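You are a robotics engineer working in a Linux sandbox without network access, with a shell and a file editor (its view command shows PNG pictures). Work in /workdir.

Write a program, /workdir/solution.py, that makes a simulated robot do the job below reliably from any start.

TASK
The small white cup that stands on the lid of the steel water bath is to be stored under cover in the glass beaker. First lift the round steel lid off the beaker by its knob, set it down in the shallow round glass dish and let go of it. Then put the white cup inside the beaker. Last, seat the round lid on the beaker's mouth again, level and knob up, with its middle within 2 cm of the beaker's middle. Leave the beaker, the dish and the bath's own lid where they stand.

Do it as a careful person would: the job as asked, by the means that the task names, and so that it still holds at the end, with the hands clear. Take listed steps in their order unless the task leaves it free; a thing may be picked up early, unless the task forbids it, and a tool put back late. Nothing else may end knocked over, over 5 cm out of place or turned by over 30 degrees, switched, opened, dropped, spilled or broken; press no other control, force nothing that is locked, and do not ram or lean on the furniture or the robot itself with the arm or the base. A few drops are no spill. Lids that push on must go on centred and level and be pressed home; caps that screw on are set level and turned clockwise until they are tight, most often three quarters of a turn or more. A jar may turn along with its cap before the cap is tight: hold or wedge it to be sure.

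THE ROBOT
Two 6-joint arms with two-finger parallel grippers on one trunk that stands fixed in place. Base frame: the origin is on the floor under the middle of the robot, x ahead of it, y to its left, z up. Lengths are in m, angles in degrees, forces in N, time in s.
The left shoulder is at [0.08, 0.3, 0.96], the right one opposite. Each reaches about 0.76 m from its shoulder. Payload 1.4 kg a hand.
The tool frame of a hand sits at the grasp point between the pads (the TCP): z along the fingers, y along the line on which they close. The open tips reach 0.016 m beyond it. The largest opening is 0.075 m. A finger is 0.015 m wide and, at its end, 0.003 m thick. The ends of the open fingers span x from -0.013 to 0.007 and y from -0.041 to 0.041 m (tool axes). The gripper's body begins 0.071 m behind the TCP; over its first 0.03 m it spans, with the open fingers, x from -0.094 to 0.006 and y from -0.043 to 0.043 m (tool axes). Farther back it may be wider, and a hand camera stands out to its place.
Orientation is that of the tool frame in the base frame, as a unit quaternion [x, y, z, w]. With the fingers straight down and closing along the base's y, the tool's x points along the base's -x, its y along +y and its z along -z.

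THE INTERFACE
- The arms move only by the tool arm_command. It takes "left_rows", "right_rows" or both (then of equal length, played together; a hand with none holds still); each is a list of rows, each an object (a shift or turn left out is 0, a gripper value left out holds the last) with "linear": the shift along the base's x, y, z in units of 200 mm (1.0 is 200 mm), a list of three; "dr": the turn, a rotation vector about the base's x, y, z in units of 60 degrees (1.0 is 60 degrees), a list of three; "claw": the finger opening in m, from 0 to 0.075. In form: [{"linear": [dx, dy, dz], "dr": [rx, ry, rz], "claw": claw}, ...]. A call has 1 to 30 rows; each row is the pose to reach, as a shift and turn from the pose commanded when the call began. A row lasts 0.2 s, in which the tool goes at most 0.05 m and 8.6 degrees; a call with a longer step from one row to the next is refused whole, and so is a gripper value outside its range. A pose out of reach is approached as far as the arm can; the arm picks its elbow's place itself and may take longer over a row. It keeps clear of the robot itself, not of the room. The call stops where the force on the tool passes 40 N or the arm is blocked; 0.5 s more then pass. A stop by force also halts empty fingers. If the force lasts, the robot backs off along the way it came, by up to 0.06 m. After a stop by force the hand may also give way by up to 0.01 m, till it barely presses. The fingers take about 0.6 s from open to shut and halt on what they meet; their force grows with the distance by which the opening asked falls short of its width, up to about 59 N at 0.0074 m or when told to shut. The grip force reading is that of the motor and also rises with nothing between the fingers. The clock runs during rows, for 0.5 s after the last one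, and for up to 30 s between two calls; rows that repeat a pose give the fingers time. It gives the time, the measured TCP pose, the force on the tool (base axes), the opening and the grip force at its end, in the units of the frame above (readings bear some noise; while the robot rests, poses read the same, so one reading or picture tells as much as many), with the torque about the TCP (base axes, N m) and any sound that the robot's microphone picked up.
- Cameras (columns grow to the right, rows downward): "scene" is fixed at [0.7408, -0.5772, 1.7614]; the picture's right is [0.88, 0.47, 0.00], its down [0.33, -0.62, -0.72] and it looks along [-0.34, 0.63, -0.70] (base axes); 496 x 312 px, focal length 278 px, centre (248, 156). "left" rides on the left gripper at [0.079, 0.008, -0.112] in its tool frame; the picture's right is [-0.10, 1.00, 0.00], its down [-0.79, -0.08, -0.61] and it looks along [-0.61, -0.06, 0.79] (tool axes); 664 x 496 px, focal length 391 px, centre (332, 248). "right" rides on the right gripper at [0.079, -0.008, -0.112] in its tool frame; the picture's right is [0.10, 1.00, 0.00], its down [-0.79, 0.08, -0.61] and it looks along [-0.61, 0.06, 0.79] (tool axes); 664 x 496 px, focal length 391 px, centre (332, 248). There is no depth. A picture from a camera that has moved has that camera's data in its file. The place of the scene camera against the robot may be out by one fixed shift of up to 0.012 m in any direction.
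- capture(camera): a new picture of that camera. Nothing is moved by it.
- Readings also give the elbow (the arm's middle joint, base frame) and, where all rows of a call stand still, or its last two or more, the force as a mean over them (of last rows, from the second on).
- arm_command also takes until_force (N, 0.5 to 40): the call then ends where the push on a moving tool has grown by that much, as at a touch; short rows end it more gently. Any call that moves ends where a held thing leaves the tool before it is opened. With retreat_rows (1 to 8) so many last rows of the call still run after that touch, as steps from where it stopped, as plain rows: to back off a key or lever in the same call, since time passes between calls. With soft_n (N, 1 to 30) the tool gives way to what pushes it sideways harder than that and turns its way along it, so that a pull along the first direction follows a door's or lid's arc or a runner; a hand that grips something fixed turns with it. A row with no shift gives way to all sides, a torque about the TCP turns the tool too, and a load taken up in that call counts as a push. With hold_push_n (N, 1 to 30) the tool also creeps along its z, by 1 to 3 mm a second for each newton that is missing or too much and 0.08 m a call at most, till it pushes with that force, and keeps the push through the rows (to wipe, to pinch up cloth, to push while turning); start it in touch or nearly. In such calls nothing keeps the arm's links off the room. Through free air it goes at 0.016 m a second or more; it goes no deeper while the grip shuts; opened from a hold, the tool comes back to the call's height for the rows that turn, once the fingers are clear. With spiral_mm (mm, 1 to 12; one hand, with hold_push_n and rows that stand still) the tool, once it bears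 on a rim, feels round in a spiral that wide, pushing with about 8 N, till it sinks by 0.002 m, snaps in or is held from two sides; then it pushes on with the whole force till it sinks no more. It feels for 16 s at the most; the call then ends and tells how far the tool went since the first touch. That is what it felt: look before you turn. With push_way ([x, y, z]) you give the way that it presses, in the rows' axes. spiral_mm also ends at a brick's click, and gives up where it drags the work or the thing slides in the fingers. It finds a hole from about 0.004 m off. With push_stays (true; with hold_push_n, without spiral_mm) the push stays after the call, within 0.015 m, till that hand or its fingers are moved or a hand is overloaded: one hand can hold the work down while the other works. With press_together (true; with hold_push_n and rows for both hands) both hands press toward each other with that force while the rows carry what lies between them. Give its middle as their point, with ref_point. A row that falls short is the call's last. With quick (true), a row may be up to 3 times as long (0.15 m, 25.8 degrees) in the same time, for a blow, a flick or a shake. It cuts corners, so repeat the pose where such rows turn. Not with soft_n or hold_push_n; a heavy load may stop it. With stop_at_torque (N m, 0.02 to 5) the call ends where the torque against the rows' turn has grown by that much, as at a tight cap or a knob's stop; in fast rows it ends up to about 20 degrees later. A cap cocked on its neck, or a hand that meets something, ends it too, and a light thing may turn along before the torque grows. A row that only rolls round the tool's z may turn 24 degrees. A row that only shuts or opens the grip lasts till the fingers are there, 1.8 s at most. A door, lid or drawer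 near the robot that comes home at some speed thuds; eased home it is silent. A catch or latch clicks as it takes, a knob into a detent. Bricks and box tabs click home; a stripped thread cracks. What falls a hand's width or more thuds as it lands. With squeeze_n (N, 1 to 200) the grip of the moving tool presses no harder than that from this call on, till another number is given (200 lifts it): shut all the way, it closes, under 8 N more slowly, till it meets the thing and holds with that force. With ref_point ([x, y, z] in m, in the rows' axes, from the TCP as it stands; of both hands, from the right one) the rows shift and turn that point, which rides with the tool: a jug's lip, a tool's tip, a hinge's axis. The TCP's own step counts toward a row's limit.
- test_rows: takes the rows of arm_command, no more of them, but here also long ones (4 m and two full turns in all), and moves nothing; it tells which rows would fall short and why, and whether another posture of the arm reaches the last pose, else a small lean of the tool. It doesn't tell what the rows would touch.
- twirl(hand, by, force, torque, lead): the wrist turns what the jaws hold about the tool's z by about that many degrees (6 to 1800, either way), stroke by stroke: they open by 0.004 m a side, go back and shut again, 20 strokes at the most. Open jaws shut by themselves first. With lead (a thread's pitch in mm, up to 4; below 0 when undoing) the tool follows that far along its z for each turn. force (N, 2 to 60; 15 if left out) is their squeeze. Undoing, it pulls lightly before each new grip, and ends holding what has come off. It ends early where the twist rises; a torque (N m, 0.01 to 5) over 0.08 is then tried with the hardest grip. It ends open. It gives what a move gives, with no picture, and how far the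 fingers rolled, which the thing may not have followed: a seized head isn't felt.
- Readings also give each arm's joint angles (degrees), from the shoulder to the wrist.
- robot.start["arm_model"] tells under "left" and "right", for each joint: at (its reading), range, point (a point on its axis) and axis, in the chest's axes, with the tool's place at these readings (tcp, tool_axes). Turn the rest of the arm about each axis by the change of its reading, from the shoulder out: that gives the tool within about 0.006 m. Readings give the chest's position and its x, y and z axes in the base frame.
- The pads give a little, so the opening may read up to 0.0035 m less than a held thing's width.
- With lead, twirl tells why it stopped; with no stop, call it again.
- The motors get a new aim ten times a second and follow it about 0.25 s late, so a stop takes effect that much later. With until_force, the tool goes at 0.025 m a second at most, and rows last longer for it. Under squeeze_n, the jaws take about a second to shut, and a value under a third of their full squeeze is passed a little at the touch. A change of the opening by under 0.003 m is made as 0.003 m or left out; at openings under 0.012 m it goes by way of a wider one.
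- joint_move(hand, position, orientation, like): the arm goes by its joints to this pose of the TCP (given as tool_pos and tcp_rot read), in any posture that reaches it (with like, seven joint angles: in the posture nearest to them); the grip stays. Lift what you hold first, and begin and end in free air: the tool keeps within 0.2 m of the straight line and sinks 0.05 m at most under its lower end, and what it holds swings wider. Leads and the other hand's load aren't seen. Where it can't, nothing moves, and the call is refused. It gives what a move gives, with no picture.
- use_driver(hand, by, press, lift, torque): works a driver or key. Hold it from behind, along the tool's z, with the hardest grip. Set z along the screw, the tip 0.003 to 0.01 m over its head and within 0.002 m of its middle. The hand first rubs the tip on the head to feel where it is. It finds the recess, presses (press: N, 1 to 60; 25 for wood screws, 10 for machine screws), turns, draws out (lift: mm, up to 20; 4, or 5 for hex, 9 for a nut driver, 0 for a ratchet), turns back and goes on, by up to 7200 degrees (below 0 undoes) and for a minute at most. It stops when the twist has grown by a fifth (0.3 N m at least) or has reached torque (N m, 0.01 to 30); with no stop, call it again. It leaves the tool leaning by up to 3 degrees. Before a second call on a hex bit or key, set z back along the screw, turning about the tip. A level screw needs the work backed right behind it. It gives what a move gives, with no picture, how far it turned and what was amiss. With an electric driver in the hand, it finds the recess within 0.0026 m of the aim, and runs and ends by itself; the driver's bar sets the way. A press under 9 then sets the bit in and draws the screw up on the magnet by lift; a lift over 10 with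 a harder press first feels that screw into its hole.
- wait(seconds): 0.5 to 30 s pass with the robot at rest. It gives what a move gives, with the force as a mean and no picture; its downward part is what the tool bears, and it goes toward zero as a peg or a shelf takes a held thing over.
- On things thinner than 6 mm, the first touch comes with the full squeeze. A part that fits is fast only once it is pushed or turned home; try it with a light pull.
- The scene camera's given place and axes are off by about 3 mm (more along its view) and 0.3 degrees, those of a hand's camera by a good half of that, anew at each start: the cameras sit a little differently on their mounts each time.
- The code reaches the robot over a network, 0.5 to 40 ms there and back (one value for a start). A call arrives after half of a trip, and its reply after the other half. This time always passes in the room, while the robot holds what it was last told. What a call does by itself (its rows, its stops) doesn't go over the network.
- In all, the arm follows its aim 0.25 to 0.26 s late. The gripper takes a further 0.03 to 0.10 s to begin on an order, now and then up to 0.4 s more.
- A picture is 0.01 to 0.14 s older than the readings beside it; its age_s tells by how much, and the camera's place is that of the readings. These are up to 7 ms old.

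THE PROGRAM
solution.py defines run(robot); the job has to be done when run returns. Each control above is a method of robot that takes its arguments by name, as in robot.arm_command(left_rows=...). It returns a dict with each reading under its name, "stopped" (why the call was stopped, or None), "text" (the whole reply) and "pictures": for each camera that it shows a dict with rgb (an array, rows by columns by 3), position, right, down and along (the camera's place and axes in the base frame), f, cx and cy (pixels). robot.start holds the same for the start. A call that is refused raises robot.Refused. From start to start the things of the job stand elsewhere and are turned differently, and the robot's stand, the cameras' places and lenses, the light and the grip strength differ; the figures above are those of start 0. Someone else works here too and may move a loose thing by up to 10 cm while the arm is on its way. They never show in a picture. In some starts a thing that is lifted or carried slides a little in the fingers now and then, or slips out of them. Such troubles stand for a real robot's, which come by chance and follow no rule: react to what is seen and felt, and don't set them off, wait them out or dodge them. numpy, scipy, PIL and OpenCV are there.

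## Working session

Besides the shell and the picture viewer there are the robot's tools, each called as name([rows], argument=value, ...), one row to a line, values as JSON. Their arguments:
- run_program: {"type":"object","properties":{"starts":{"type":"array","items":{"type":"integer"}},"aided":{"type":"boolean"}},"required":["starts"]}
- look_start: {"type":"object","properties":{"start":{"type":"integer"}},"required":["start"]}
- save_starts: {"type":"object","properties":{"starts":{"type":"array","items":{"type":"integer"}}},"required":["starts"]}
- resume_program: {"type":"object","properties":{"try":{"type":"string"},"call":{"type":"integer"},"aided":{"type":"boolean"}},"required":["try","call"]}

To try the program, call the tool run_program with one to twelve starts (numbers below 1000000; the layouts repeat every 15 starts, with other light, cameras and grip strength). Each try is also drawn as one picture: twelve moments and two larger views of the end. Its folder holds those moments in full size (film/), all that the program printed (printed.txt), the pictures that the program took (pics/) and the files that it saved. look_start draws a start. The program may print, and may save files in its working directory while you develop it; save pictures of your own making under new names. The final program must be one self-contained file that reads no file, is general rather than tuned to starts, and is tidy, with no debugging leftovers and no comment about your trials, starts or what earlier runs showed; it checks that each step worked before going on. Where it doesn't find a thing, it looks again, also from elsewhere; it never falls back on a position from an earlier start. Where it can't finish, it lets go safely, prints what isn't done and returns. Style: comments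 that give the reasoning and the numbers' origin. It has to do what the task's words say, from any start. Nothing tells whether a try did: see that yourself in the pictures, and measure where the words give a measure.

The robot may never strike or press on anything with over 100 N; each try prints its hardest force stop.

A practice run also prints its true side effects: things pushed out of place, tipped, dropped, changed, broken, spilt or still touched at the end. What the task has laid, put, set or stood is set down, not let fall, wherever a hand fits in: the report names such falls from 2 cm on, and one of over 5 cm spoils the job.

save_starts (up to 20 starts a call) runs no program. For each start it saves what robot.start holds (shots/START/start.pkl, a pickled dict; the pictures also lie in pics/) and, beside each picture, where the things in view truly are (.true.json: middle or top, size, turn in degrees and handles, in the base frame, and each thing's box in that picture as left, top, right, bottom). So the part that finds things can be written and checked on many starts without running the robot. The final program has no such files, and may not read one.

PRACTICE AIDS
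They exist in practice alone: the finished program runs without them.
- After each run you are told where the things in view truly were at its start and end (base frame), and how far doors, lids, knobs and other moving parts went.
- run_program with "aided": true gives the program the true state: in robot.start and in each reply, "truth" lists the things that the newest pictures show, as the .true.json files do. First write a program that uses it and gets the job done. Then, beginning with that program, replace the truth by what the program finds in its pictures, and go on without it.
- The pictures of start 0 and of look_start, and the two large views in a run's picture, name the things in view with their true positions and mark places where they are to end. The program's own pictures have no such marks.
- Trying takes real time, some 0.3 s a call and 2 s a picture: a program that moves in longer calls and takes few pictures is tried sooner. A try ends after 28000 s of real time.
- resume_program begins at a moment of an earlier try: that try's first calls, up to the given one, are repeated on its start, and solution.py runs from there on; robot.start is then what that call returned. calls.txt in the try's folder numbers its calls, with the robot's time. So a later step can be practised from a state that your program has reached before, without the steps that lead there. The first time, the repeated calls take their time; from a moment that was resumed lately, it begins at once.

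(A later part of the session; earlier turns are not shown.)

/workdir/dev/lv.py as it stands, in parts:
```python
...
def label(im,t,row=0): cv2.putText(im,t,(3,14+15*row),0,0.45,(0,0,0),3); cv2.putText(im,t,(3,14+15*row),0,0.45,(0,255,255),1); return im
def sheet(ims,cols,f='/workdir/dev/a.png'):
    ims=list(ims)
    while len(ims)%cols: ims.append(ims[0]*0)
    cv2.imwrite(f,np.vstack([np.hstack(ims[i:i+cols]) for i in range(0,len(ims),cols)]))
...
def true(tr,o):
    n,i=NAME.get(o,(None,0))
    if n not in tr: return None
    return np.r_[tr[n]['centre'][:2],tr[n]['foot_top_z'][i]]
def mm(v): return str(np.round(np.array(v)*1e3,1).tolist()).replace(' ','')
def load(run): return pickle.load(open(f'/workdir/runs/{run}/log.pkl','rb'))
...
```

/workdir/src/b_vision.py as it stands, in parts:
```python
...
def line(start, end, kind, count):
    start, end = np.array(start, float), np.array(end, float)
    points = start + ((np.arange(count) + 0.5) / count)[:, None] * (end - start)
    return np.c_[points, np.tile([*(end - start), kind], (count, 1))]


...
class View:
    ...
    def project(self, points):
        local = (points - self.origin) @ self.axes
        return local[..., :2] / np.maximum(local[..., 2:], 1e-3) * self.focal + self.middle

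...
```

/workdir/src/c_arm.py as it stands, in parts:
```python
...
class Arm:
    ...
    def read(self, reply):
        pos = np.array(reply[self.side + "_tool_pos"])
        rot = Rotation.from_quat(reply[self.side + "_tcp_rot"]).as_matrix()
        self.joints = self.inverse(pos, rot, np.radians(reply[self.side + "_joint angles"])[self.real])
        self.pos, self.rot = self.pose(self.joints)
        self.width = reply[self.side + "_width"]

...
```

```bash
cd /workdir && cat dev/feas.py dev/hfit.py dev/lv.py dev/cupv.py dev/cupfit.py; ls runs; ls runs/* | head -60
```

```text
import pickle,numpy as np,time
np.set_printoptions(precision=3,suppress=True,linewidth=220)
exec(open('/workdir/dev/core.py').read())
class R0: start=pickle.load(open('/workdir/shots/0/start.pkl','rb'))
l=Arm(R0,'left')
W5=l.tool_rot.T@(l.pivots[4]-l.tool_pos)
def closest(p1,a1,p2,a2):
    n=np.cross(a1,a2); t=np.dot(np.cross(p2-p1,a2),n)/np.dot(n,n); return p1+t*a1
W=closest(l.pivots[4],l.axes[4],l.pivots[5],l.axes[5]); W5=l.tool_rot.T@(W-l.tool_pos)
L45=np.linalg.norm((W-l.pivots[3])[[0,2]]); L23=np.linalg.norm((l.pivots[2]-l.pivots[1])[[0,2]]); L34=np.linalg.norm((l.pivots[3]-l.pivots[2])[[0,2]])
J1=l.pivots[0]; SH=l.pivots[1]
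def rots(yaw,pitch,roll):
    return (Rotation.from_euler('ZY',np.c_[yaw,-pitch],degrees=True).as_matrix()@np.diag([-1.,1,-1]))@Rotation.from_euler('z',np.c_[roll],degrees=True).as_matrix()
def spare(pos,R):
    w=pos+R@W5; r=(w-J1)*[1,1,0]; rad=np.linalg.norm(r,axis=1); r/=rad[:,None]
    z=R[:,:,2]; d=np.c_[(z*r).sum(1),z[:,2]]; d/=np.linalg.norm(d,axis=1)[:,None]
    j4=np.c_[rad-(SH[0]-J1[0]),w[:,2]-SH[2]]-L45*d
    return L23+L34-np.linalg.norm(j4,axis=1)
def edges(P,n=14): return np.linspace(P[:-1],P[1:],n).reshape(-1,3)
def hand(width):
    f=np.array([[7,27,-54],[6.9,14.8,-30],[6.5,7.5,-11.7],[6.2,2.7,16.3],[6,0,16.3],[7,0,-54]])/1e3
    g=np.array([[6.2,2.7,16.3],[-7.6,2.7,14.6],[-7.6,0,14.6],[-56,1,-46],[-56,27,-54],[-7.6,2.7,14.6]])/1e3
    F=np.vstack([edges(f),edges(g)])+[0,width/2,0]; F=np.vstack([F,F*[1,-1,1]])
    B=grid(np.linspace(-.094,.006,9),np.linspace(-.043,.043,7),[-.071,-.101])
    C=l.eye+(grid([-.012,.012],[-.012,.012],[0,-.024]))@l.eye_axes.T
    return np.vstack([F,B,C,np.linspace([0,0,-.13],C.mean(0),5)])
def box(P,lo,hi):
    q=np.maximum(lo-P,P-hi); return np.linalg.norm(np.maximum(q,0),axis=-1)+np.minimum(q.max(-1),0)
def clear(P):  # relative to the cup's first place
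    bath=box(P,np.array([-.118,-.39,.9]),np.array([.4,.035,1.187]))
    hy=np.abs(P[...,1]+.109)-.066+.01; hz=P[...,2]-1.2275+.01
    ring=np.hypot(np.maximum(hy,0),np.maximum(hz,0))+np.minimum(np.maximum(hy,hz),0)-.01
    handle=np.hypot(np.maximum(ring,0),P[...,0]+.024)-.0045
    rota=box(P,np.array([-.018,.055,1.272]),np.array([.05,.085,1.45]))
    return np.minimum(np.minimum(bath,handle),rota)
if __name__=='__main__':
    print(W5,L23,L34,L45,J1,SH)
    G=grid(np.arange(-50,51,5.),np.arange(50,92,2.),np.arange(-110,111,10.)); R=rots(*G.T)
    for cx,cy in ((.619,.335),(.569,.385)):
      for mode in ('grip','rim'):
        print(cx,cy,mode,'  clearance mm / yaw,pitch,roll')
        for dy in (0.005,-.02,-.04,-.065,-.085):
            row=[]
            for dx in (0,.02,.04,.06,.08):
                best=(-99,0)
                for width in ((.04,) if mode=='grip' else (0,.075)):
                    H=hand(width)
                    if mode=='grip':
                        ok=np.abs(R[:,2,1])<np.sin(np.radians(22)); Rk=R[ok]; Gk=G[ok]
                        fw=unit(Rk[:,:,2]*[1,1,0]); pos=np.array([dx,dy,1.201])+0.003*fw-Rk@[.006,0,.0163]
                    else:
                        Rk,Gk=R,G; fw=unit(Rk[:,:,2]*[1,1,0])
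                        tips=np.array([[.006,width/2+.0027,.0163],[.006,-width/2-.0027,.0163],[-.0076,width/2+.0027,.0146],[-.0076,-width/2-.0027,.0146]])
                        T=np.einsum('nij,kj->nki',Rk,tips); low=T[np.arange(len(T)),T[...,2].argmin(1)]
                        pos=np.array([dx,dy,1.207])+0.017*fw-low
                    ok=spare(pos+[cx,cy,0],Rk)>0.003
                    if not ok.any(): continue
                    c=clear(pos[ok,None]+H@Rk[ok].transpose(0,2,1)).min(1); i=c.argmax()
                    if c[i]*1e3>best[0]: best=(c[i]*1e3,'%d,%d,%d%s'%(*Gk[ok][i],'o' if width>.05 else ''))
                row.append('%4.0f %-13s'%best)
            print('%6.3f'%dy,' '.join(row),flush=True)
exec(open('/workdir/dev/cupv.py').read())
np.set_printoptions(precision=2)
S=[]
for run in ['008_start1','009_start8','009_start12','010_start15','010_start19','010_start22','010_start28','010_start35','010_start41']:
    L=load(run); seen=set(); c0=None
    for e in L:
        if e[0] in('search','track') and e[2][:3]=='CUP' and e[1] not in seen:
            seen.add(e[1]); v=L[e[1]]; t=true(v[3],'CUP'); w=View(*v[2])
            if c0 is None: c0=t
            if w.origin[2]>1.215 and w.origin[1]>0.1: S.append(dict(run=run,args=v[2],v=w,true=c0+[-.024,-.043,0]))
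def path(p):
    L,H,B=p['L']*1e-3,p['H']*1e-3,p['B']*1e-3; a=np.radians([22,45,68])
    half=np.vstack([np.c_[np.zeros(6),np.linspace(.004,H-B,6)],np.c_[-B+B*np.cos(a),H-B+B*np.sin(a)],np.c_[np.linspace(-B,-L/2+.004,8),np.full(8,H)]])
    yz=np.vstack([half,(half*[-1,1]+[-L,0])[::-1]]); return np.c_[np.zeros(len(yz)),yz]
def outline(p,v,place):
    C=path(p); T=unit(np.gradient(C,axis=0)); N=unit(np.cross(T,C+place-v.origin))*p['r']*1e-3
    return np.c_[np.vstack([C+N,C-N]),np.vstack([T,T]),np.zeros(2*len(C))]
def rate(s,o,P):
    val,fr=s['v'].respond(o,P,np.broadcast_to(np.eye(3),(len(P),3,3)),1.1,3.0); return (val*fr).sum(1)/np.maximum(fr.sum(1),.65*len(o))
def lat(s,p,coarse=False):
    seed=s.get('p',s['true']); o=outline(p,s['v'],seed); st=s['v'].pixel_steps(o,seed)[:2]
    if coarse: T=seed+grid(np.arange(-14,15),np.arange(-14,15))@st; seed=T[rate(s,o,T).argmax()]
    return climb(lambda P:rate(s,o,P),seed,st/2)
p=dict(L=132,H=40.5,B=12,r=4.5)
def total(p): return np.mean([lat(s,p)[1] for s in S])
for L_ in (124,128,132,136,140,144):
    q=dict(p,L=L_); print(L_,np.mean([lat(s,q,True)[1] for s in S]).round(3),end='; ')
for s in S: s['p']=lat(s,p,True)[0]
best=total(p)
for step in (1,.4,.2):
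    for k in p:
        for d in (step,-step):
            while True:
                q=dict(p); q[k]=round(q[k]+d,2); t=total(q)
                if t>best: best,p=t,q
                else: break
    for s in S: s['p']=lat(s,p,True)[0]
print(best,p); print(np.array([(s['p']-s['true'])*1e3 for s in S]).mean(0),np.array([lat(s,p)[1] for s in S]))
ims=[]
for s in (S[2],S[10],S[-2]):
    uv=s['v'].project(s['p']+outline(p,s['v'],s['p'])[:,:3]); c=(uv.max(0)+uv.min(0))/2; k=480/np.ptp(uv[:,0])/1.0
    M=np.array([[-k,0,266+c[0]*k],[0,-k,150+c[1]*k]]); o=cv2.warpAffine(np.ascontiguousarray(s['args'][0]['rgb'][...,::-1]),M,(532,300),flags=cv2.INTER_CUBIC)
    for u in uv@M[:,:2].T+M[:,2]: cv2.circle(o,(int(u[0]*16),int(u[1]*16)),18,(0,0,255),-1,cv2.LINE_AA,4)
    ims.append(o)
sheet(ims,3)
"""lv.py run [from_clock [to_clock]] [-m] [-p]: text log; -p draws detections into dev/a.png, -f full views"""
import pickle,sys,numpy as np
np.set_printoptions(precision=1,suppress=True,linewidth=220,floatmode='fixed')
exec(open('/workdir/dev/core.py').read())
def label(im,t,row=0): cv2.putText(im,t,(3,14+15*row),0,0.45,(0,0,0),3); cv2.putText(im,t,(3,14+15*row),0,0.45,(0,255,255),1); return im
def sheet(ims,cols,f='/workdir/dev/a.png'):
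    ims=list(ims)
    while len(ims)%cols: ims.append(ims[0]*0)
    cv2.imwrite(f,np.vstack([np.hstack(ims[i:i+cols]) for i in range(0,len(ims),cols)]))
def overlay(args,outl,place,axis=UP,S=260):
    v=View(*args); F=v.facing(place[None],axis)[0]; uv=v.project(place+outl[:,:3]@F); c=(uv.max(0)+uv.min(0))/2; half=(uv.max(0)-uv.min(0)).max()*0.75
    k=S/2/half; M=np.array([[-k,0,S/2+c[0]*k],[0,-k,S/2+c[1]*k]])
    o=cv2.warpAffine(np.ascontiguousarray(args[0]['rgb'][...,::-1]),M,(S,S),flags=cv2.INTER_CUBIC)
    for p in uv@M[:,:2].T+M[:,2]: cv2.circle(o,(int(p[0]*16),int(p[1]*16)),16,(0,0,255),-1,cv2.LINE_AA,4)
    return o
NAME={'COVERED_BEAKER':('plug',0),'LID':('plug',0),'BEAKER':('lab beaker',1),'DISH':('petri dish',1),'CUP':('small white cup',0),'CUP_FROM_SIDE':('small white cup',0),'CUP_FROM_ABOVE':('small white cup',0)}
def true(tr,o):
    n,i=NAME.get(o,(None,0))
    if n not in tr: return None
    return np.r_[tr[n]['centre'][:2],tr[n]['foot_top_z'][i]]
def mm(v): return str(np.round(np.array(v)*1e3,1).tolist()).replace(' ','')
def load(run): return pickle.load(open(f'/workdir/runs/{run}/log.pkl','rb'))
if __name__=='__main__':
    A=[a for a in sys.argv[1:] if a[0]!='-']; O=[a for a in sys.argv[1:] if a[0]=='-']
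    L=load(A[0]); t0=float(A[1]) if len(A)>1 else 0; t1=float(A[2]) if len(A)>2 else 1e9
    clock=0; ims=[]; full=[]; n=0
    for e in L:
        if e[0]=='call': clock=e[4].get('clock',clock); n=e[1]
        if not t0<=clock<=t1: continue
        if e[0]=='note': print(f'{clock:.0f}s #{n}',e[2])
        elif e[0]=='call' and e[2]!='capture':
            rows=e[3].get('left_rows') or e[3].get('right_rows'); h='left' if 'left_rows' in e[3] else 'right'
            if rows and 'claw' in rows[0] and '-q' not in O: print(f'{clock:.0f}s #{n} {h} claw',rows[0]['claw'],'->',e[4][h+'_width'],e[4][h+'_gripper_force'])
            if e[4].get('stopped'): print(f'{clock:.0f}s #{n} STOP',e[4]['stopped'])
            snd=[l for l in e[4].get('text','').split('\n') if 'sound' in l.lower() or 'heard' in l.lower()]
            if snd: print(f'{clock:.0f}s #{n}',snd)
        elif e[0]=='move' and '-m' in O: print(f'{clock:.0f}s #{n} {e[1][0]} to',mm(e[2]),'err',mm(e[4]-e[2]),'p%.0f'%np.degrees(np.arccos(-e[3][2,2])),'w%.1f'%(e[7]*1e3),e[8].split('<')[-1])
        elif e[0]=='view' and '-f' in O:
            full.append(label(cv2.resize(np.ascontiguousarray(e[2][0]['rgb'][::-1,::-1,::-1]),None,fx=.6,fy=.6,interpolation=cv2.INTER_AREA),f'{clock:.0f}s #{n} '+e[4].split('<')[-1]))
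        elif e[0] in('search','track','fit_held'):
            v=L[e[1]]; r=e[4]; t=true(v[3],e[2])
            if r[0] is None: print(f'{clock:.0f}s',e[0],e[2],'none'); continue
            x=''
            if e[0]=='fit_held': x=' tilt '+str(np.degrees(r[1][:2]).round(1))+' slid '+mm(r[0]-e[3][0])
            if e[0]=='track': x=' chg '+mm(r[0]-e[3][0])
            if '-q' not in O: print(f'{clock:.0f}s #{n} {e[0]} {e[2][:7]} {r[-1]:.2f}',('err '+mm(r[0]-t) if t is not None else 'at '+mm(r[0]))+x)
            if '-p' in O: ims.append(label(overlay(v[2],globals()[e[2]],r[0],r[1] if e[0]=='fit_held' else UP),f'{clock:.0f}s {e[0]} {r[-1]:.2f}'))
    if ims: sheet(ims,6)
    if full: sheet(full,4,'/workdir/dev/b.png')
import sys,glob; sys.argv=sys.argv[:1]
exec(open('/workdir/dev/lv.py').read().split("if __name__")[0])
def cupviews(runs):
    out=[]
    for run in runs:
        L=load(run); seen=set()
        for e in L:
            if e[0] in('search','track','fit_held') and e[2][:3]=='CUP' and e[1] not in seen:
                seen.add(e[1]); v=L[e[1]]; t=true(v[3],'CUP')
                if t is not None: out.append(dict(run=run,args=v[2],true=t,kind=e[0],res=e[4],clock=v[5],tilt=v[3]['small white cup']['tilt']))
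    return out
def crop(args,place,S=320,half=0.024):
    v=View(*args); c=v.project(place+[0,0,0.0105]); h=half*v.focal/np.linalg.norm(place-v.origin)
    k=S/2/h; M=np.array([[-k,0,S/2+c[0]*k],[0,-k,S/2+c[1]*k]])
    return cv2.warpAffine(np.ascontiguousarray(args[0]['rgb'][...,::-1]),M,(S,S),flags=cv2.INTER_CUBIC)
exec(open('/workdir/dev/cupv.py').read())
import time,os
np.set_printoptions(precision=2)
V=cupviews(['008_start1','009_start7','009_start8','009_start12','009_start13'])
if not os.path.exists('dev/old_left.pkl'):
    X=[]
    for run in ['005_start1','005_start4','005_start7','005_start10','005_start13']:
        L=pickle.load(open(f'runs/{run}/log.pkl','rb'))
        class R: start=L[0][1]
        a=Arm(R,'left'); shots=[]; truth={}
        for tag,rep in L:
            for t in rep.get('truth') or []: truth[t['name']]=t
            if 'left_width' in rep: a.read(rep)
            if tag!='start' and 'left' in (rep.get('pictures') or {}): shots.append((rep['pictures']['left'],a.joints,a.width))
        a.calibrate([shots[0],shots[1],shots[7],shots[8]])
        for s in shots[:8]: X.append(dict(run=run,args=(s[0],*a.pose(s[1]),a.eye,a.eye_axes,s[2]),true=true(truth,'CUP'),kind='search',clock=0,tilt=0))
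    pickle.dump(X,open('dev/old_left.pkl','wb'))
V+=pickle.load(open('dev/old_left.pkl','rb'))
for v in V: v['v']=View(*v['args'])
side=[v for v in V if v['true'][2]>1.1 and v['true'][0]<0.65 and 0<v['v'].project(v['true'])[0]<660 and v['v'].project(v['true'])[1]>3 and v['v'].origin[2]>1.215]
top=[v for v in V if v['true'][2]<1.1 and v['kind']!='fit_held']
def lateral(v,o,seed,coarse=False):
    st=v['v'].pixel_steps(o,seed)[:2]
    rate=lambda P:v['v'].match(o,P)
    if coarse:
        n=int(0.012/np.linalg.norm(st[0])); T=seed+grid(np.arange(-n,n+1),np.arange(-n,n+1))@st; seed=T[np.argmax(rate(T))]
    return climb(rate,seed,st/2)
def tune(S,make,p):
    for v in S: v['p']=lateral(v,make(p),v['true'],True)[0]
    def total(p):
        o=make(p); return np.mean([lateral(v,o,v['p'])[1] for v in S])
    best=total(p); print('start',best)
    for step in (0.4,0.2,0.1):
        for k in p:
            for s in (step,-step):
                while True:
                    q=dict(p); q[k]=round(q[k]+s,2); t=total(q)
                    if t>best: best,p=t,q
                    else: break
        for v in S: v['p']=lateral(v,make(p),v['p'])[0]
    print(best,p); return p
def parts(S,P):
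    for i,o in enumerate(P):
        r=[]
        for v in S:
            val,fr=v['v'].respond(o,v['p'][None],v['v'].facing(v['p'][None],UP),1.1,3.0); r.append(val.mean())
        print('  part',i,len(o),'mean %.2f min %.2f'%(np.mean(r),np.min(r)))
m=1e-3
def side_parts(p): return [arc(p['r0']*m,p['h0']*m,-90,90,LIGHT,10),arc(p['r0']*m,p['h0']*m,90,270,LIGHT,10),flanks(p['rc']*m,.0172,p['rc']*m,.0205,FALL,3),flanks(p['rb']*m,.002,p['rt']*m,.016,EDGE,8),arc(p['rb']*m,p['hf']*m,-75,75,RISE,10),arc(p['rc']*m,p['hc']*m,-75,75,FALL,10)]
def top_parts(p): return [arc(p['ri']*m,p['h0']*m,-100,100,RISE,16),arc(p['ri']*m,p['h0']*m,100,260,RISE,8),arc(p['r0']*m,p['h0']*m,-110,110,LIGHT,10),arc(p['ro']*m,p['h0']*m,90,270,EDGE,10),flanks(p['rc']*m,.0172,p['rc']*m,.0205,FALL,2),flanks(p['rb']*m,.002,p['rt']*m,.015,FALL,6),arc(p['rb']*m,p['hf']*m,-75,75,FALL,12),arc(p['rc']*m,p['hc']*m,-75,75,FALL,6)]
if __name__=='__main__':
    print(len(side),len(top))
    p=tune(side,lambda p:np.vstack(side_parts(p)),dict(r0=13.4,h0=21,rc=14.9,rb=11.7,rt=13.1,hf=0,hc=17.2)); parts(side,side_parts(p))
    p=tune(top,lambda p:np.vstack(top_parts(p)),dict(ri=12.5,r0=13.4,ro=14.6,h0=21,rc=14.7,rb=11.4,rt=13.0,hf=0.5,hc=17.2)); parts(top,top_parts(p))
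002_start1
003_start0
004_start0
005_start1
005_start10
005_start13
005_start4
005_start7
006_start0
006_start1
006_start2
007_start2
008_start1
009_start0
009_start12
009_start13
009_start7
009_start8
010_start15
010_start19
010_start22
010_start23
010_start27
010_start28
010_start35
010_start41
runs/002_start1:
pics

runs/003_start0:
calls.txt
film
film.png
log.pkl
pics
printed.txt
solution.py

runs/004_start0:
calls.txt
film
film.png
log.pkl
pics
printed.txt
solution.py

runs/005_start1:
calls.txt
film
film.png
log.pkl
pics
printed.txt
solution.py

runs/005_start10:
calls.txt
film
film.png
log.pkl
pics
printed.txt
solution.py

runs/005_start13:
calls.txt
film
film.png
log.pkl
pics
printed.txt
solution.py

runs/005_start4:
calls.txt
film
film.png
log.pkl
pics
printed.txt
solution.py

runs/005_start7:
calls.txt
film
```

View /workdir/start0/pics/000_scene.png

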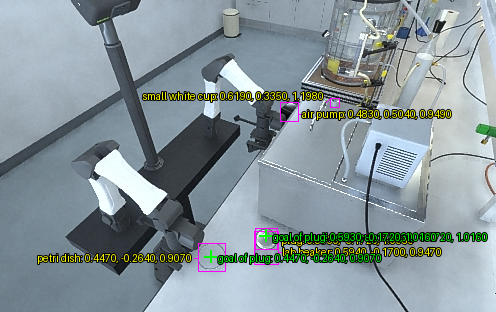

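```bash
cd /workdir && python dev/lv.py 010_start35 20 200 -f | head -40; python - <<'E'
import cv2
a=cv2.imread('/workdir/dev/b.png'); print(a.shape)
E
```

```text
20s #20 right claw 0.05 -> 0.0499 0.1
22s #22 track COVERED 0.50 err [1.6,-0.5,0.6] chg [-0.9,-1.3,-0.1]
24s #24 track COVERED 0.49 err [1.4,-3.2,1.2] chg [-0.2,-2.7,0.6]
26s #25 right claw 0.0 -> 0.0195 24.7
31s #29 fit_held LID 0.37 err [1.3,-0.9,-0.8] tilt [ 1.7 -1.4] slid [-0.3,3.1,2.6]
31s #29 track DISH 0.31 err [2.2,-1.0,-2.5] chg [-2.9,-2.9,4.2]
37s #34 right claw 0.04 -> 0.0395 0.0
38s #36 track LID 0.38 err [1.6,-0.5,-1.1] chg [1.4,1.4,2.5]
41s #38 left claw 0.04 -> 0.04 0.0
42s #40 track CUP_FRO 0.46 err [-4.4,-4.1,1.1] chg [-2.9,0.7,1.8]
44s #42 track CUP_FRO 0.44 err [-2.6,-4.8,1.8] chg [1.8,-0.7,0.6]
53s #49 left claw 0.0 -> 0.0 31.9
53s #49 TROUBLE the fingers have missed the cup seize<fetch_cup<stow_cup
54s #50 left claw 0.04 -> 0.0398 0.1
56s #52 track CUP_FRO -0.00 err [-38.0,58.1,0.8] chg [9.5,-3.1,-1.0]
56s #52 search CUP_FRO 0.29 err [11.0,-7.9,-1.6]
56s #52 TROUBLE the cup has been moved spot<approach<fetch_cup
(596, 1592, 3)
```

View /workdir/dev/b.png

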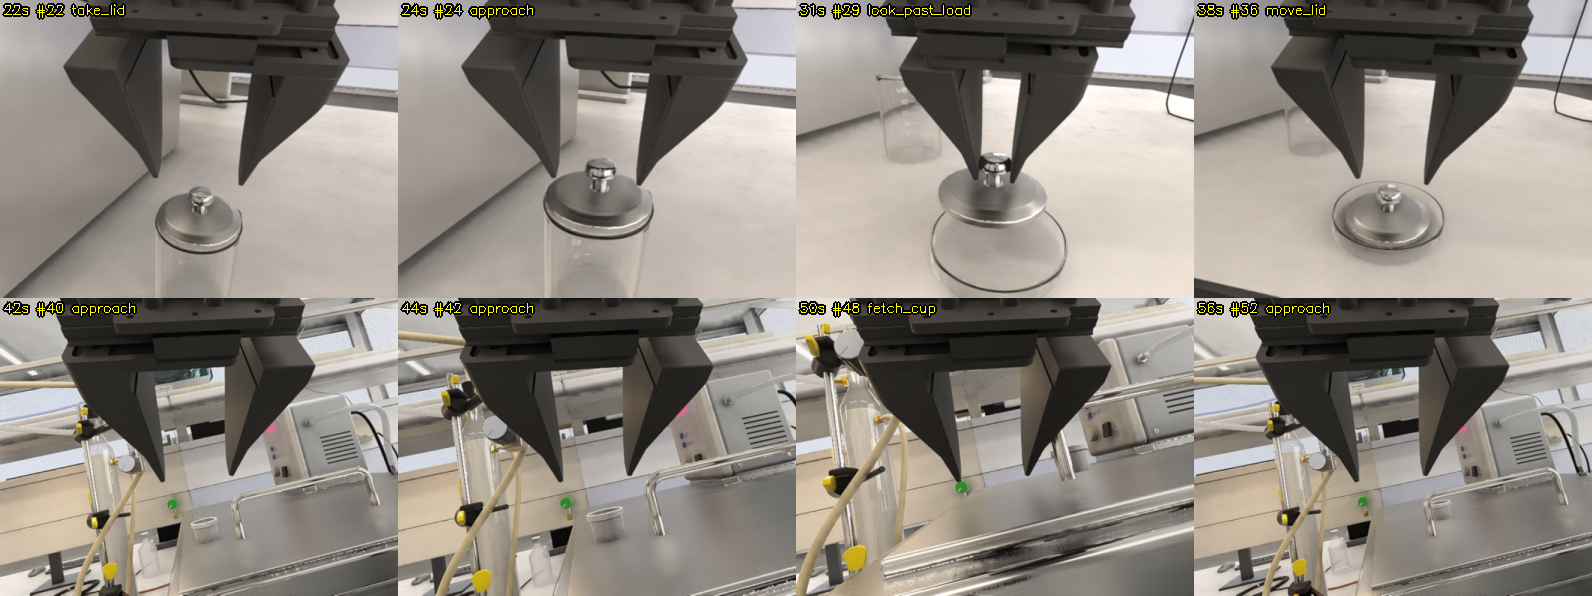

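```bash
cd /workdir && sed -i 's/^p=dict(L=132,H=40.5,B=12,r=4.5)/p=dict(L=143,H=40.5,B=12,r=3.9)/; s/for L_ in (124,128,132,136,140,144):/for L_ in (140,144,148,152):/; s/true=c0+\[-.024,-.043,0\]/true=c0+[-.024,-.037,0]/' dev/hfit.py && time python dev/hfit.py; python - <<'E'
import sys; sys.argv=['x']
exec(open('/workdir/dev/lv.py').read().split("if __name__")[0])
for run in ['009_start8','010_start35','010_start41']:
    L=load(run); last=None
    for e in L:
        if e[0]=='call':
            for t in e[4].get('truth') or []:
                if t['name']=='small white cup':
                    c=np.array(t['centre'])
                    if last is None or np.linalg.norm(c-last)>0.01: print(run,e[1],e[4].get('clock'),mm(c),'left',e[4].get('left_tool_pos'))
                    last=c; 
    print([ (e[1],e[4].get('clock'),e[4].get('left_tool_pos')) for e in L if e[0]=='call' and e[2]!='capture' and 'left_rows' in e[3]][4:12])
import json,glob
for i in range(15):
    f=glob.glob(f'/workdir/shots/{i}/pics/*scene*.true.json')
    if f:
        T=json.load(open(f[0])); T=T if isinstance(T,list) else T.get('things',T)
        print(i,[(t['name'][:9],np.round(t['centre'][:2],3).tolist()) for t in T if t['name'] in('small white cup','lab beaker','petri dish')])
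E
```

```text
140 0.482; 144 0.483; 148 0.501; 152 0.481; 0.49711165 {'L': 143.0, 'H': 40.9, 'B': 12, 'r': 3.5}
[ 0.16  0.77 -0.54] [0.44 0.46 0.49 0.58 0.51 0.41 0.53 0.61 0.50 0.52 0.53 0.59 0.49 0.48 0.53 0.47 0.45 0.54 0.49 0.40 0.36 0.41 0.49 0.55 0.43 0.46 0.59 0.41 0.50 0.55 0.49 0.43 0.49 0.52 0.63 0.52 0.44 0.56 0.55]
009_start8 1 1.8 [619.0,335.0,1198.0] left [0.3052, 0.3, 0.8848]
009_start8 40 46.7 [664.0,297.0,1198.0] left [0.5574, 0.3358, 1.2414]
[(37, 43.1, [0.3285, 0.2397, 1.3171]), (38, 45.0, [0.4741, 0.3306, 1.2653]), (40, 46.7, [0.5574, 0.3358, 1.2414])]
010_start35 1 1.0 [569.0,435.0,1198.0] left [0.3007, 0.2467, 1.0333]
010_start35 43 45.9 [612.0,372.0,1198.0] left [0.5142, 0.4347, 1.2248]
[(38, 40.9, [0.4002, 0.3308, 1.281]), (39, 42.4, [0.4277, 0.436, 1.2832]), (41, 43.9, [0.5062, 0.4378, 1.2625]), (43, 45.9, [0.5142, 0.4347, 1.2248]), (44, 46.8, [0.5204, 0.4357, 1.224]), (45, 48.3, [0.5538, 0.4374, 1.2232]), (46, 49.2, [0.5549, 0.4372, 1.2235]), (47, 50.2, [0.5547, 0.4368, 1.2251])]
010_start41 1 1.1 [569.0,285.0,1198.0] left [0.3059, 0.2999, 1.0332]
010_start41 41 46.5 [593.0,228.0,1198.0] left [0.504, 0.2869, 1.2577]
010_start41 43 48.7 [600.0,209.0,1198.0] left [0.3308, 0.2627, 1.3054]
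[(38, 43.9, [0.399, 0.3311, 1.2795]), (39, 45.0, [0.427, 0.2826, 1.272]), (41, 46.5, [0.504, 0.2869, 1.2577]), (43, 48.7, [0.3308, 0.2627, 1.3054]), (45, 50.5, [0.3985, 0.3284, 1.2813]), (47, 51.5, [0.3985, 0.3284, 1.2814]), (48, 53.0, [0.4609, 0.2098, 1.273]), (50, 54.7, [0.5432, 0.212, 1.2566])]
0 [('petri dis', [0.447, -0.264]), ('small whi', [0.619, 0.335]), ('lab beake', [0.594, -0.17])]
1 [('petri dis', [0.474, -0.405]), ('small whi', [0.619, 0.335]), ('lab beake', [0.465, -0.188])]
2 [('petri dis', [0.534, -0.368]), ('small whi', [0.619, 0.335]), ('lab beake', [0.515, -0.158])]
3 [('petri dis', [0.56, -0.372]), ('small whi', [0.619, 0.335]), ('lab beake', [0.554, -0.231])]
4 [('petri dis', [0.373, -0.208]), ('small whi', [0.569, 0.385]), ('lab beake', [0.514, -0.089])]
5 [('petri dis', [0.392, -0.236]), ('small whi', [0.569, 0.435]), ('lab beake', [0.528, -0.104])]
6 [('petri dis', [0.596, -0.353]), ('small whi', [0.619, 0.335]), ('lab beake', [0.453, -0.246])]
7 [('petri dis', [0.467, -0.498]), ('small whi', [0.619, 0.235]), ('lab beake', [0.514, -0.388])]
8 [('petri dis', [0.579, -0.313]), ('small whi', [0.619, 0.335]), ('lab beake', [0.52, -0.13])]
9 [('petri dis', [0.384, -0.216]), ('small whi', [0.569, 0.385]), ('lab beake', [0.502, -0.114])]
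10 [('petri dis', [0.511, -0.297]), ('small whi', [0.619, 0.335]), ('lab beake', [0.468, -0.143])]
11 [('petri dis', [0.433, -0.401]), ('small whi', [0.569, 0.285]), ('lab beake', [0.419, -0.169])]
12 [('petri dis', [0.429, -0.439]), ('lab beake', [0.526, -0.301])]
13 [('petri dis', [0.493, -0.346]), ('small whi', [0.569, 0.435]), ('lab beake', [0.46, -0.085])]
14 [('petri dis', [0.472, -0.335]), ('small whi', [0.569, 0.385]), ('lab beake', [0.388, -0.16])]
real	0m9.304s
user	0m6.441s
sys	0m3.000s
```

View /workdir/dev/a.png

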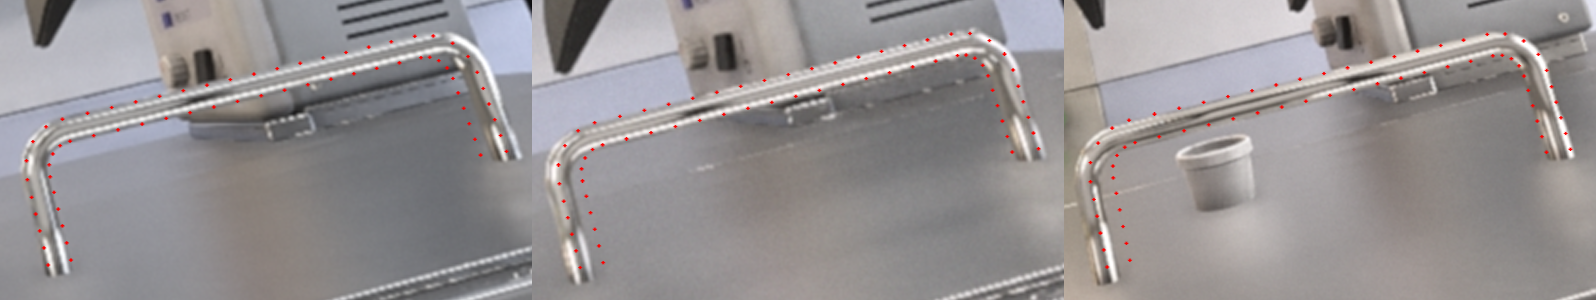

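```bash
cd /workdir && sed -i 's/^p=dict(L=143,H=40.5,B=12,r=3.9)/p=dict(L=148,H=41,B=12,r=4.2)/; s/for L_ in (140,144,148,152):/for L_ in (146,147,148,149,150):/; s/true=c0+\[-.024,-.037,0\]/true=c0+[-.024,-.035,0]/' dev/hfit.py && echo "print(np.array([(s['p']-s['true'])*1e3 for s in S]).round(1).tolist())" >> dev/hfit.py && python dev/hfit.py; grep -h -i -A12 '"bath' shots/0/pics/*scene*.true.json | head -60; python - <<'E'
import json,glob
T=json.load(open(glob.glob('/workdir/shots/0/pics/*scene*.true.json')[0])); print(T)
E
```

```text
146 0.472; 147 0.481; 148 0.484; 149 0.481; 150 0.472; 0.51389706 {'L': 148.0, 'H': 40.2, 'B': 12, 'r': 3.2}
[0.41 1.48 0.10] [0.45 0.45 0.61 0.62 0.51 0.48 0.57 0.61 0.51 0.50 0.51 0.56 0.50 0.50 0.51 0.46 0.48 0.57 0.46 0.39 0.38 0.40 0.55 0.61 0.46 0.47 0.64 0.39 0.54 0.59 0.53 0.44 0.49 0.54 0.62 0.55 0.44 0.60 0.55]
[[0.9, 2.1, 2.9], [0.4, -0.7, 1.3], [0.7, 2.7, 1.1], [0.9, 0.9, 1.5], [0.3, 2.8, 0.6], [-0.2, -0.7, -0.8], [0.6, 3.5, 0.3], [0.9, 3.2, 0.4], [0.4, 2.6, -0.6], [-0.1, -1.5, 0.3], [0.6, 1.0, 1.7], [0.5, 4.7, -2.3], [0.5, 3.3, 1.2], [0.5, 0.4, 1.3], [0.9, 0.9, 2.8], [-0.3, -1.0, -1.4], [-0.9, -0.2, -3.5], [-1.4, -2.2, -2.8], [2.5, 6.9, -1.2], [-0.2, -1.1, 0.6], [-0.0, -1.0, 0.9], [2.3, 6.1, -0.2], [1.0, 1.8, 2.4], [2.9, 3.8, 7.2], [0.5, -2.0, -0.3], [-0.7, 1.4, -3.9], [-0.2, -0.1, -1.2], [0.8, -3.9, -1.2], [-0.8, -4.0, -0.9], [-0.5, -3.4, 0.4], [-0.7, -4.7, -0.2], [0.5, 3.5, -2.0], [0.4, 4.0, -0.6], [0.9, 5.1, 0.3], [0.7, 4.4, -1.5], [0.2, 2.2, -0.5], [2.0, 7.2, -0.3], [-0.1, 2.7, 0.9], [-1.0, 7.0, 1.1]]
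{'time_s': 0.0, 'things': [{'name': 'plug', 'centre': [0.593, -0.172, 1.008], 'size': [0.068, 0.068, 0.027], 'yaw': -115.0, 'tilt': 0, 'foot_top_z': [0.995, 1.022], 'handles': [[0.593, -0.172, 1.017]], 'box': [255, 228, 277, 249]}, {'name': 'petri dish', 'centre': [0.447, -0.264, 0.907], 'size': [0.088, 0.088, 0.014], 'yaw': 127.0, 'tilt': 0, 'foot_top_z': [0.9, 0.914], 'box': [198, 243, 225, 271]}, {'name': 'small white cup', 'centre': [0.619, 0.335, 1.198], 'size': [0.03, 0.029, 0.021], 'yaw': -90.0, 'tilt': 0, 'foot_top_z': [1.187, 1.208], 'box': [330, 98, 339, 107]}, {'name': 'lab beaker', 'centre': [0.594, -0.17, 0.947], 'size': [0.075, 0.071, 0.095], 'yaw': -115.0, 'tilt': 0, 'foot_top_z': [0.9, 0.995], 'box': [254, 231, 278, 264]}, {'name': 'air pump', 'centre': [0.483, 0.504, 0.949], 'size': [0.237, 0.108, 0.098], 'yaw': -15.0, 'tilt': 0, 'foot_top_z': [0.9, 0.998], 'box': [280, 102, 298, 121]}, {'name': 'outer rig lead', 'centre': [0.384, 0.697, 0.781], 'corners': [[0.449, 0.672, 0.558], [0.45, 0.814, 0.923], [0.45, 0.814, 0.923], [0.342, 0.678, 0.817]], 'top_z': 0.923}]}
```

View /workdir/dev/a.png

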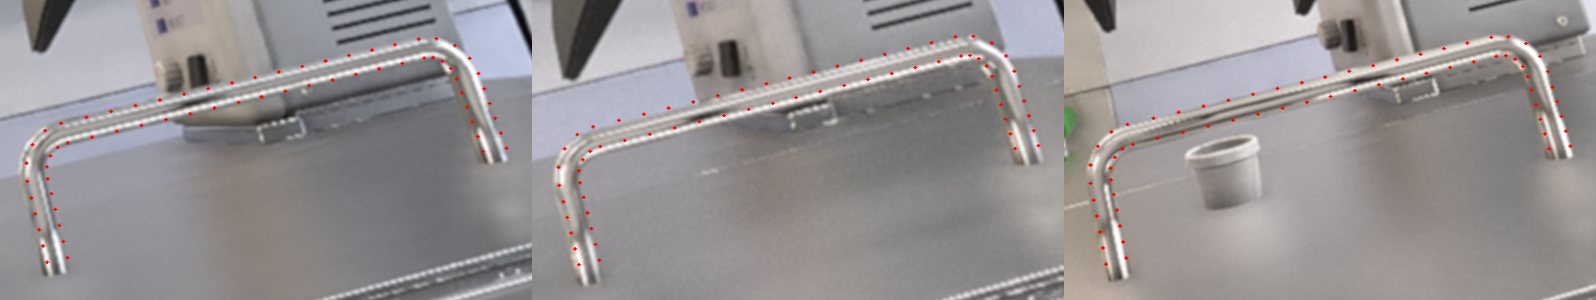

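```bash
cd /workdir && python - <<'E'
import sys; sys.argv=['x']
exec(open('/workdir/dev/lv.py').read().split("if __name__")[0])
def draw(im,v,P,col):
    uv=v.project(P); 
    for a,b in zip(uv,uv[1:]): cv2.line(im,tuple(a.round().astype(int)),tuple(b.round().astype(int)),col,1,cv2.LINE_AA)
def boxl(lo,hi):
    x0,y0,z0=lo;x1,y1,z1=hi
    return np.array([[x0,y0,z0],[x1,y0,z0],[x1,y1,z0],[x0,y1,z0],[x0,y0,z0],[x0,y0,z1],[x1,y0,z1],[x1,y0,z0],[x1,y0,z1],[x1,y1,z1],[x1,y1,z0],[x1,y1,z1],[x0,y1,z1],[x0,y1,z0],[x0,y1,z1],[x0,y0,z1]])
ims=[]
for run,idx in (('010_start41',[0,1,2]),('010_start35',[1,2,3])):
    L=load(run); V=[e for e in L if e[0]=='view' and View(*e[2]).origin[2]>1.2 and View(*e[2]).origin[1]>0.1 and 'calibrate' not in e[4]]
    c=np.array({'010_start41':[.569,.285,0],'010_start35':[.569,.435,0]}[run])
    print(len(V))
    for i in idx[:2]:
        e=V[i]; v=View(*e[2]); im=np.ascontiguousarray(e[2][0]['rgb'][...,::-1]).copy()
        draw(im,v,c+boxl([-.018,.055,1.272],[.05,.085,1.45]),(0,0,255)); draw(im,v,c+boxl([-.118,-.39,.9],[.2,.035,1.187]),(0,255,0))
        ims.append(np.ascontiguousarray(im[::-1,::-1])); print(v.origin-c*1)
sheet(ims,2)
E
```

```text
8
[-0.3  0.0  1.3]
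[-0.4  0.0  1.3]
4
[-0.3  0.0  1.3]
[-0.2  0.0  1.2]
```

View /workdir/dev/a.png

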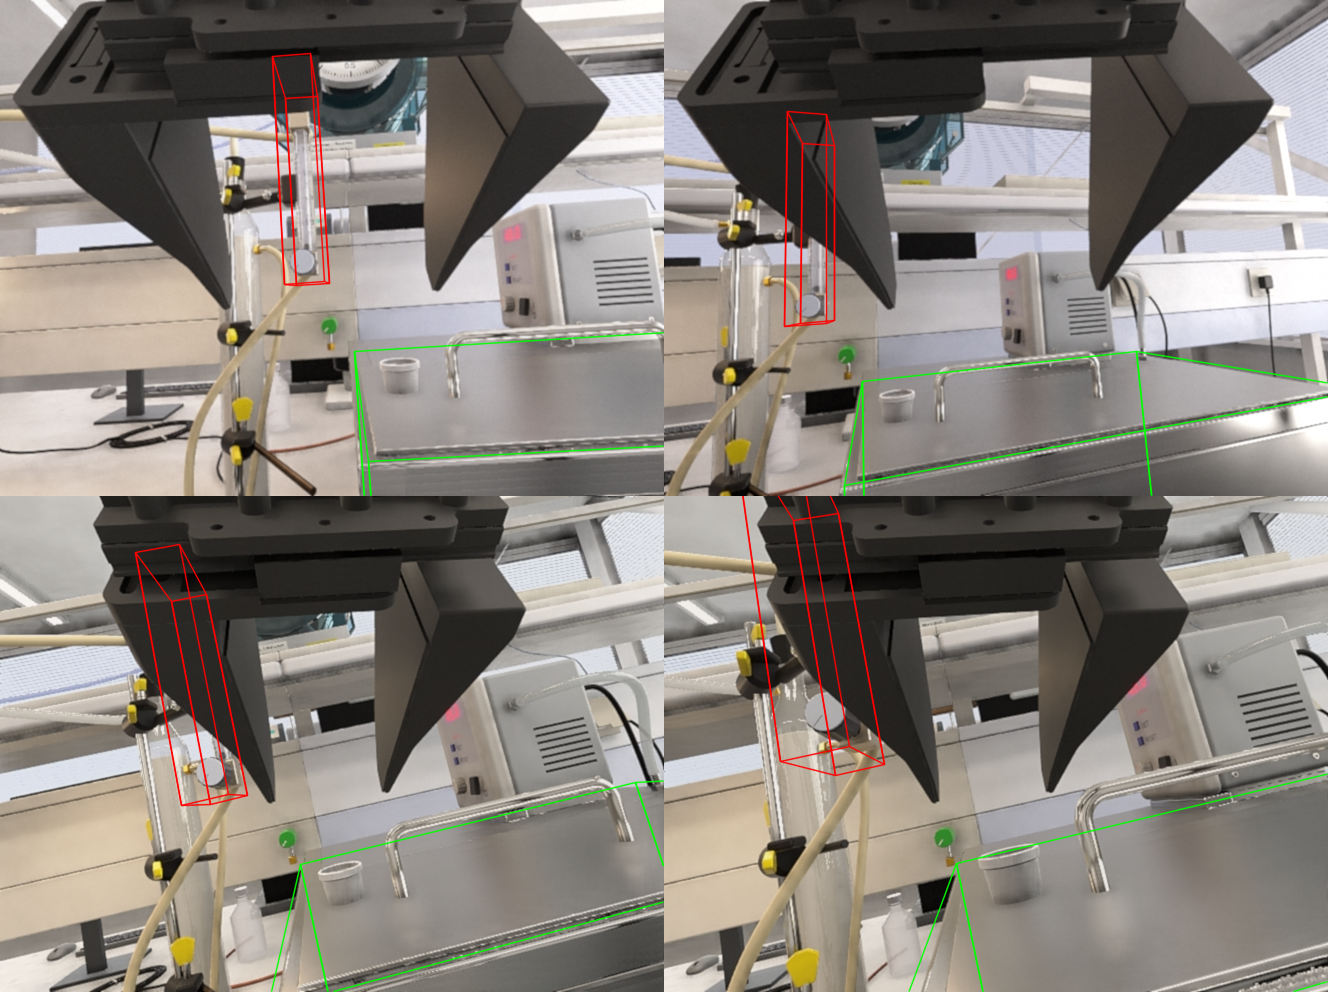

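```bash
cd /workdir && cat > dev/lviews.py <<'E'
exec(open('/workdir/dev/cupv.py').read())
np.set_printoptions(precision=3)
A=[]
for run in ['008_start1','009_start7','009_start8','009_start12','009_start13','010_start15','010_start19','010_start22','010_start28','010_start35','010_start41']:
    L=load(run); c=None
    for e in L:
        if e[0]=='view' and 'small white cup' in e[3] and c is None: c=true(e[3],'CUP')*[1,1,0]
    cal=False
    for e in L:
        if e[0]=='note' and e[2].startswith('calib left'): cal=True; la=None
        if e[0]=='view' and cal and e[2][1][1]>0.12 and e[2][1][2]>1.1: A.append((run,c,e[2]))
E
cat >> dev/tmp.py <<'E'
E
python - <<'E'
exec(open('/workdir/dev/lviews.py').read())
for i,(r,c,a) in enumerate(A):
    v=View(*a); print(i,r[4:],(v.origin-c).round(2),end=' | ' if i%3<2 else '\n')
E
```

```text
0 start1 [-0.420 -0.010  1.290] | 1 start1 [-0.410 -0.040  1.290] | 2 start1 [-0.280  0.010  1.240]
3 start1 [-0.200  0.010  1.230] | 4 start1 [-0.150  0.010  1.180] | 5 start1 [-0.320  0.010  1.210]
6 start7 [-0.410  0.090  1.290] | 7 start7 [-0.410  0.060  1.280] | 8 start8 [-0.430 -0.010  1.300]
9 start8 [-0.420 -0.040  1.300] | 10 start8 [-0.280  0.010  1.250] | 11 start8 [-0.200  0.010  1.220]
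12 start12 [-0.380  0.040  1.300] | 13 start12 [-0.370  0.010  1.300] | 14 start12 [-0.280  0.010  1.260]
15 start12 [-0.200  0.010  1.240] | 16 start12 [-0.150  0.010  1.200] | 17 start12 [-0.320  0.010  1.220]
18 start13 [-0.370 -0.110  1.300] | 19 start13 [-0.370 -0.150  1.290] | 20 start15 [-0.350 -0.010  1.260]
21 start15 [-0.270  0.010  1.250] | 22 start15 [-0.180  0.010  1.220] | 23 start15 [-0.130  0.010  1.180]
24 start15 [-0.310  0.010  1.200] | 25 start19 [-0.300 -0.060  1.260] | 26 start19 [-0.270  0.010  1.250]
27 start19 [-0.190  0.010  1.240] | 28 start19 [-0.140  0.010  1.200] | 29 start19 [-0.320  0.000  1.220]
30 start22 [-0.350  0.090  1.260] | 31 start22 [-0.410  0.070  1.270] | 32 start22 [-0.420  0.070  1.290]
33 start22 [-0.350  0.090  1.260] | 34 start22 [-0.270  0.010  1.250] | 35 start22 [-0.190  0.010  1.230]
36 start22 [-0.140  0.020  1.180] | 37 start22 [-0.320  0.020  1.200] | 38 start28 [-0.310 -0.110  1.270]
39 start28 [-0.270  0.010  1.250] | 40 start28 [-0.200  0.010  1.230] | 41 start28 [-0.150  0.010  1.190]
42 start28 [-0.320  0.010  1.210] | 43 start35 [-0.300 -0.110  1.260] | 44 start35 [-0.270  0.000  1.260]
45 start35 [-0.190  0.010  1.230] | 46 start35 [-0.150  0.000  1.200] | 47 start35 [-0.280  0.000  1.260]
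48 start41 [-0.300  0.040  1.260] | 49 start41 [-0.360  0.020  1.280] | 50 start41 [-0.280  0.010  1.260]
51 start41 [-0.200  0.010  1.240] | 52 start41 [-0.370  0.020  1.280] | 53 start41 [-0.300  0.040  1.270]
54 start41 [-0.240 -0.060  1.250] | 55 start41 [-0.160 -0.060  1.230] | 
```

```bash
cd /workdir && python - <<'E'
exec(open('/workdir/dev/lviews.py').read())
ims=[]
for i in (6,19,30,43):
    r,c,a=A[i]; im=np.ascontiguousarray(a[0]['rgb'][::-1,::-1,::-1])
    for x in range(0,664,50): cv2.line(im,(x,486),(x,495),(0,0,255),1); cv2.putText(im,str(x),(x+2,490),0,.33,(0,0,255),1)
    for y in range(0,496,50): cv2.line(im,(0,y),(8,y),(0,0,255),1); cv2.putText(im,str(y),(9,y+4),0,.33,(0,0,255),1)
    ims.append(label(im,str(i)))
sheet(ims,2)
E
```

```text
(no output)
```

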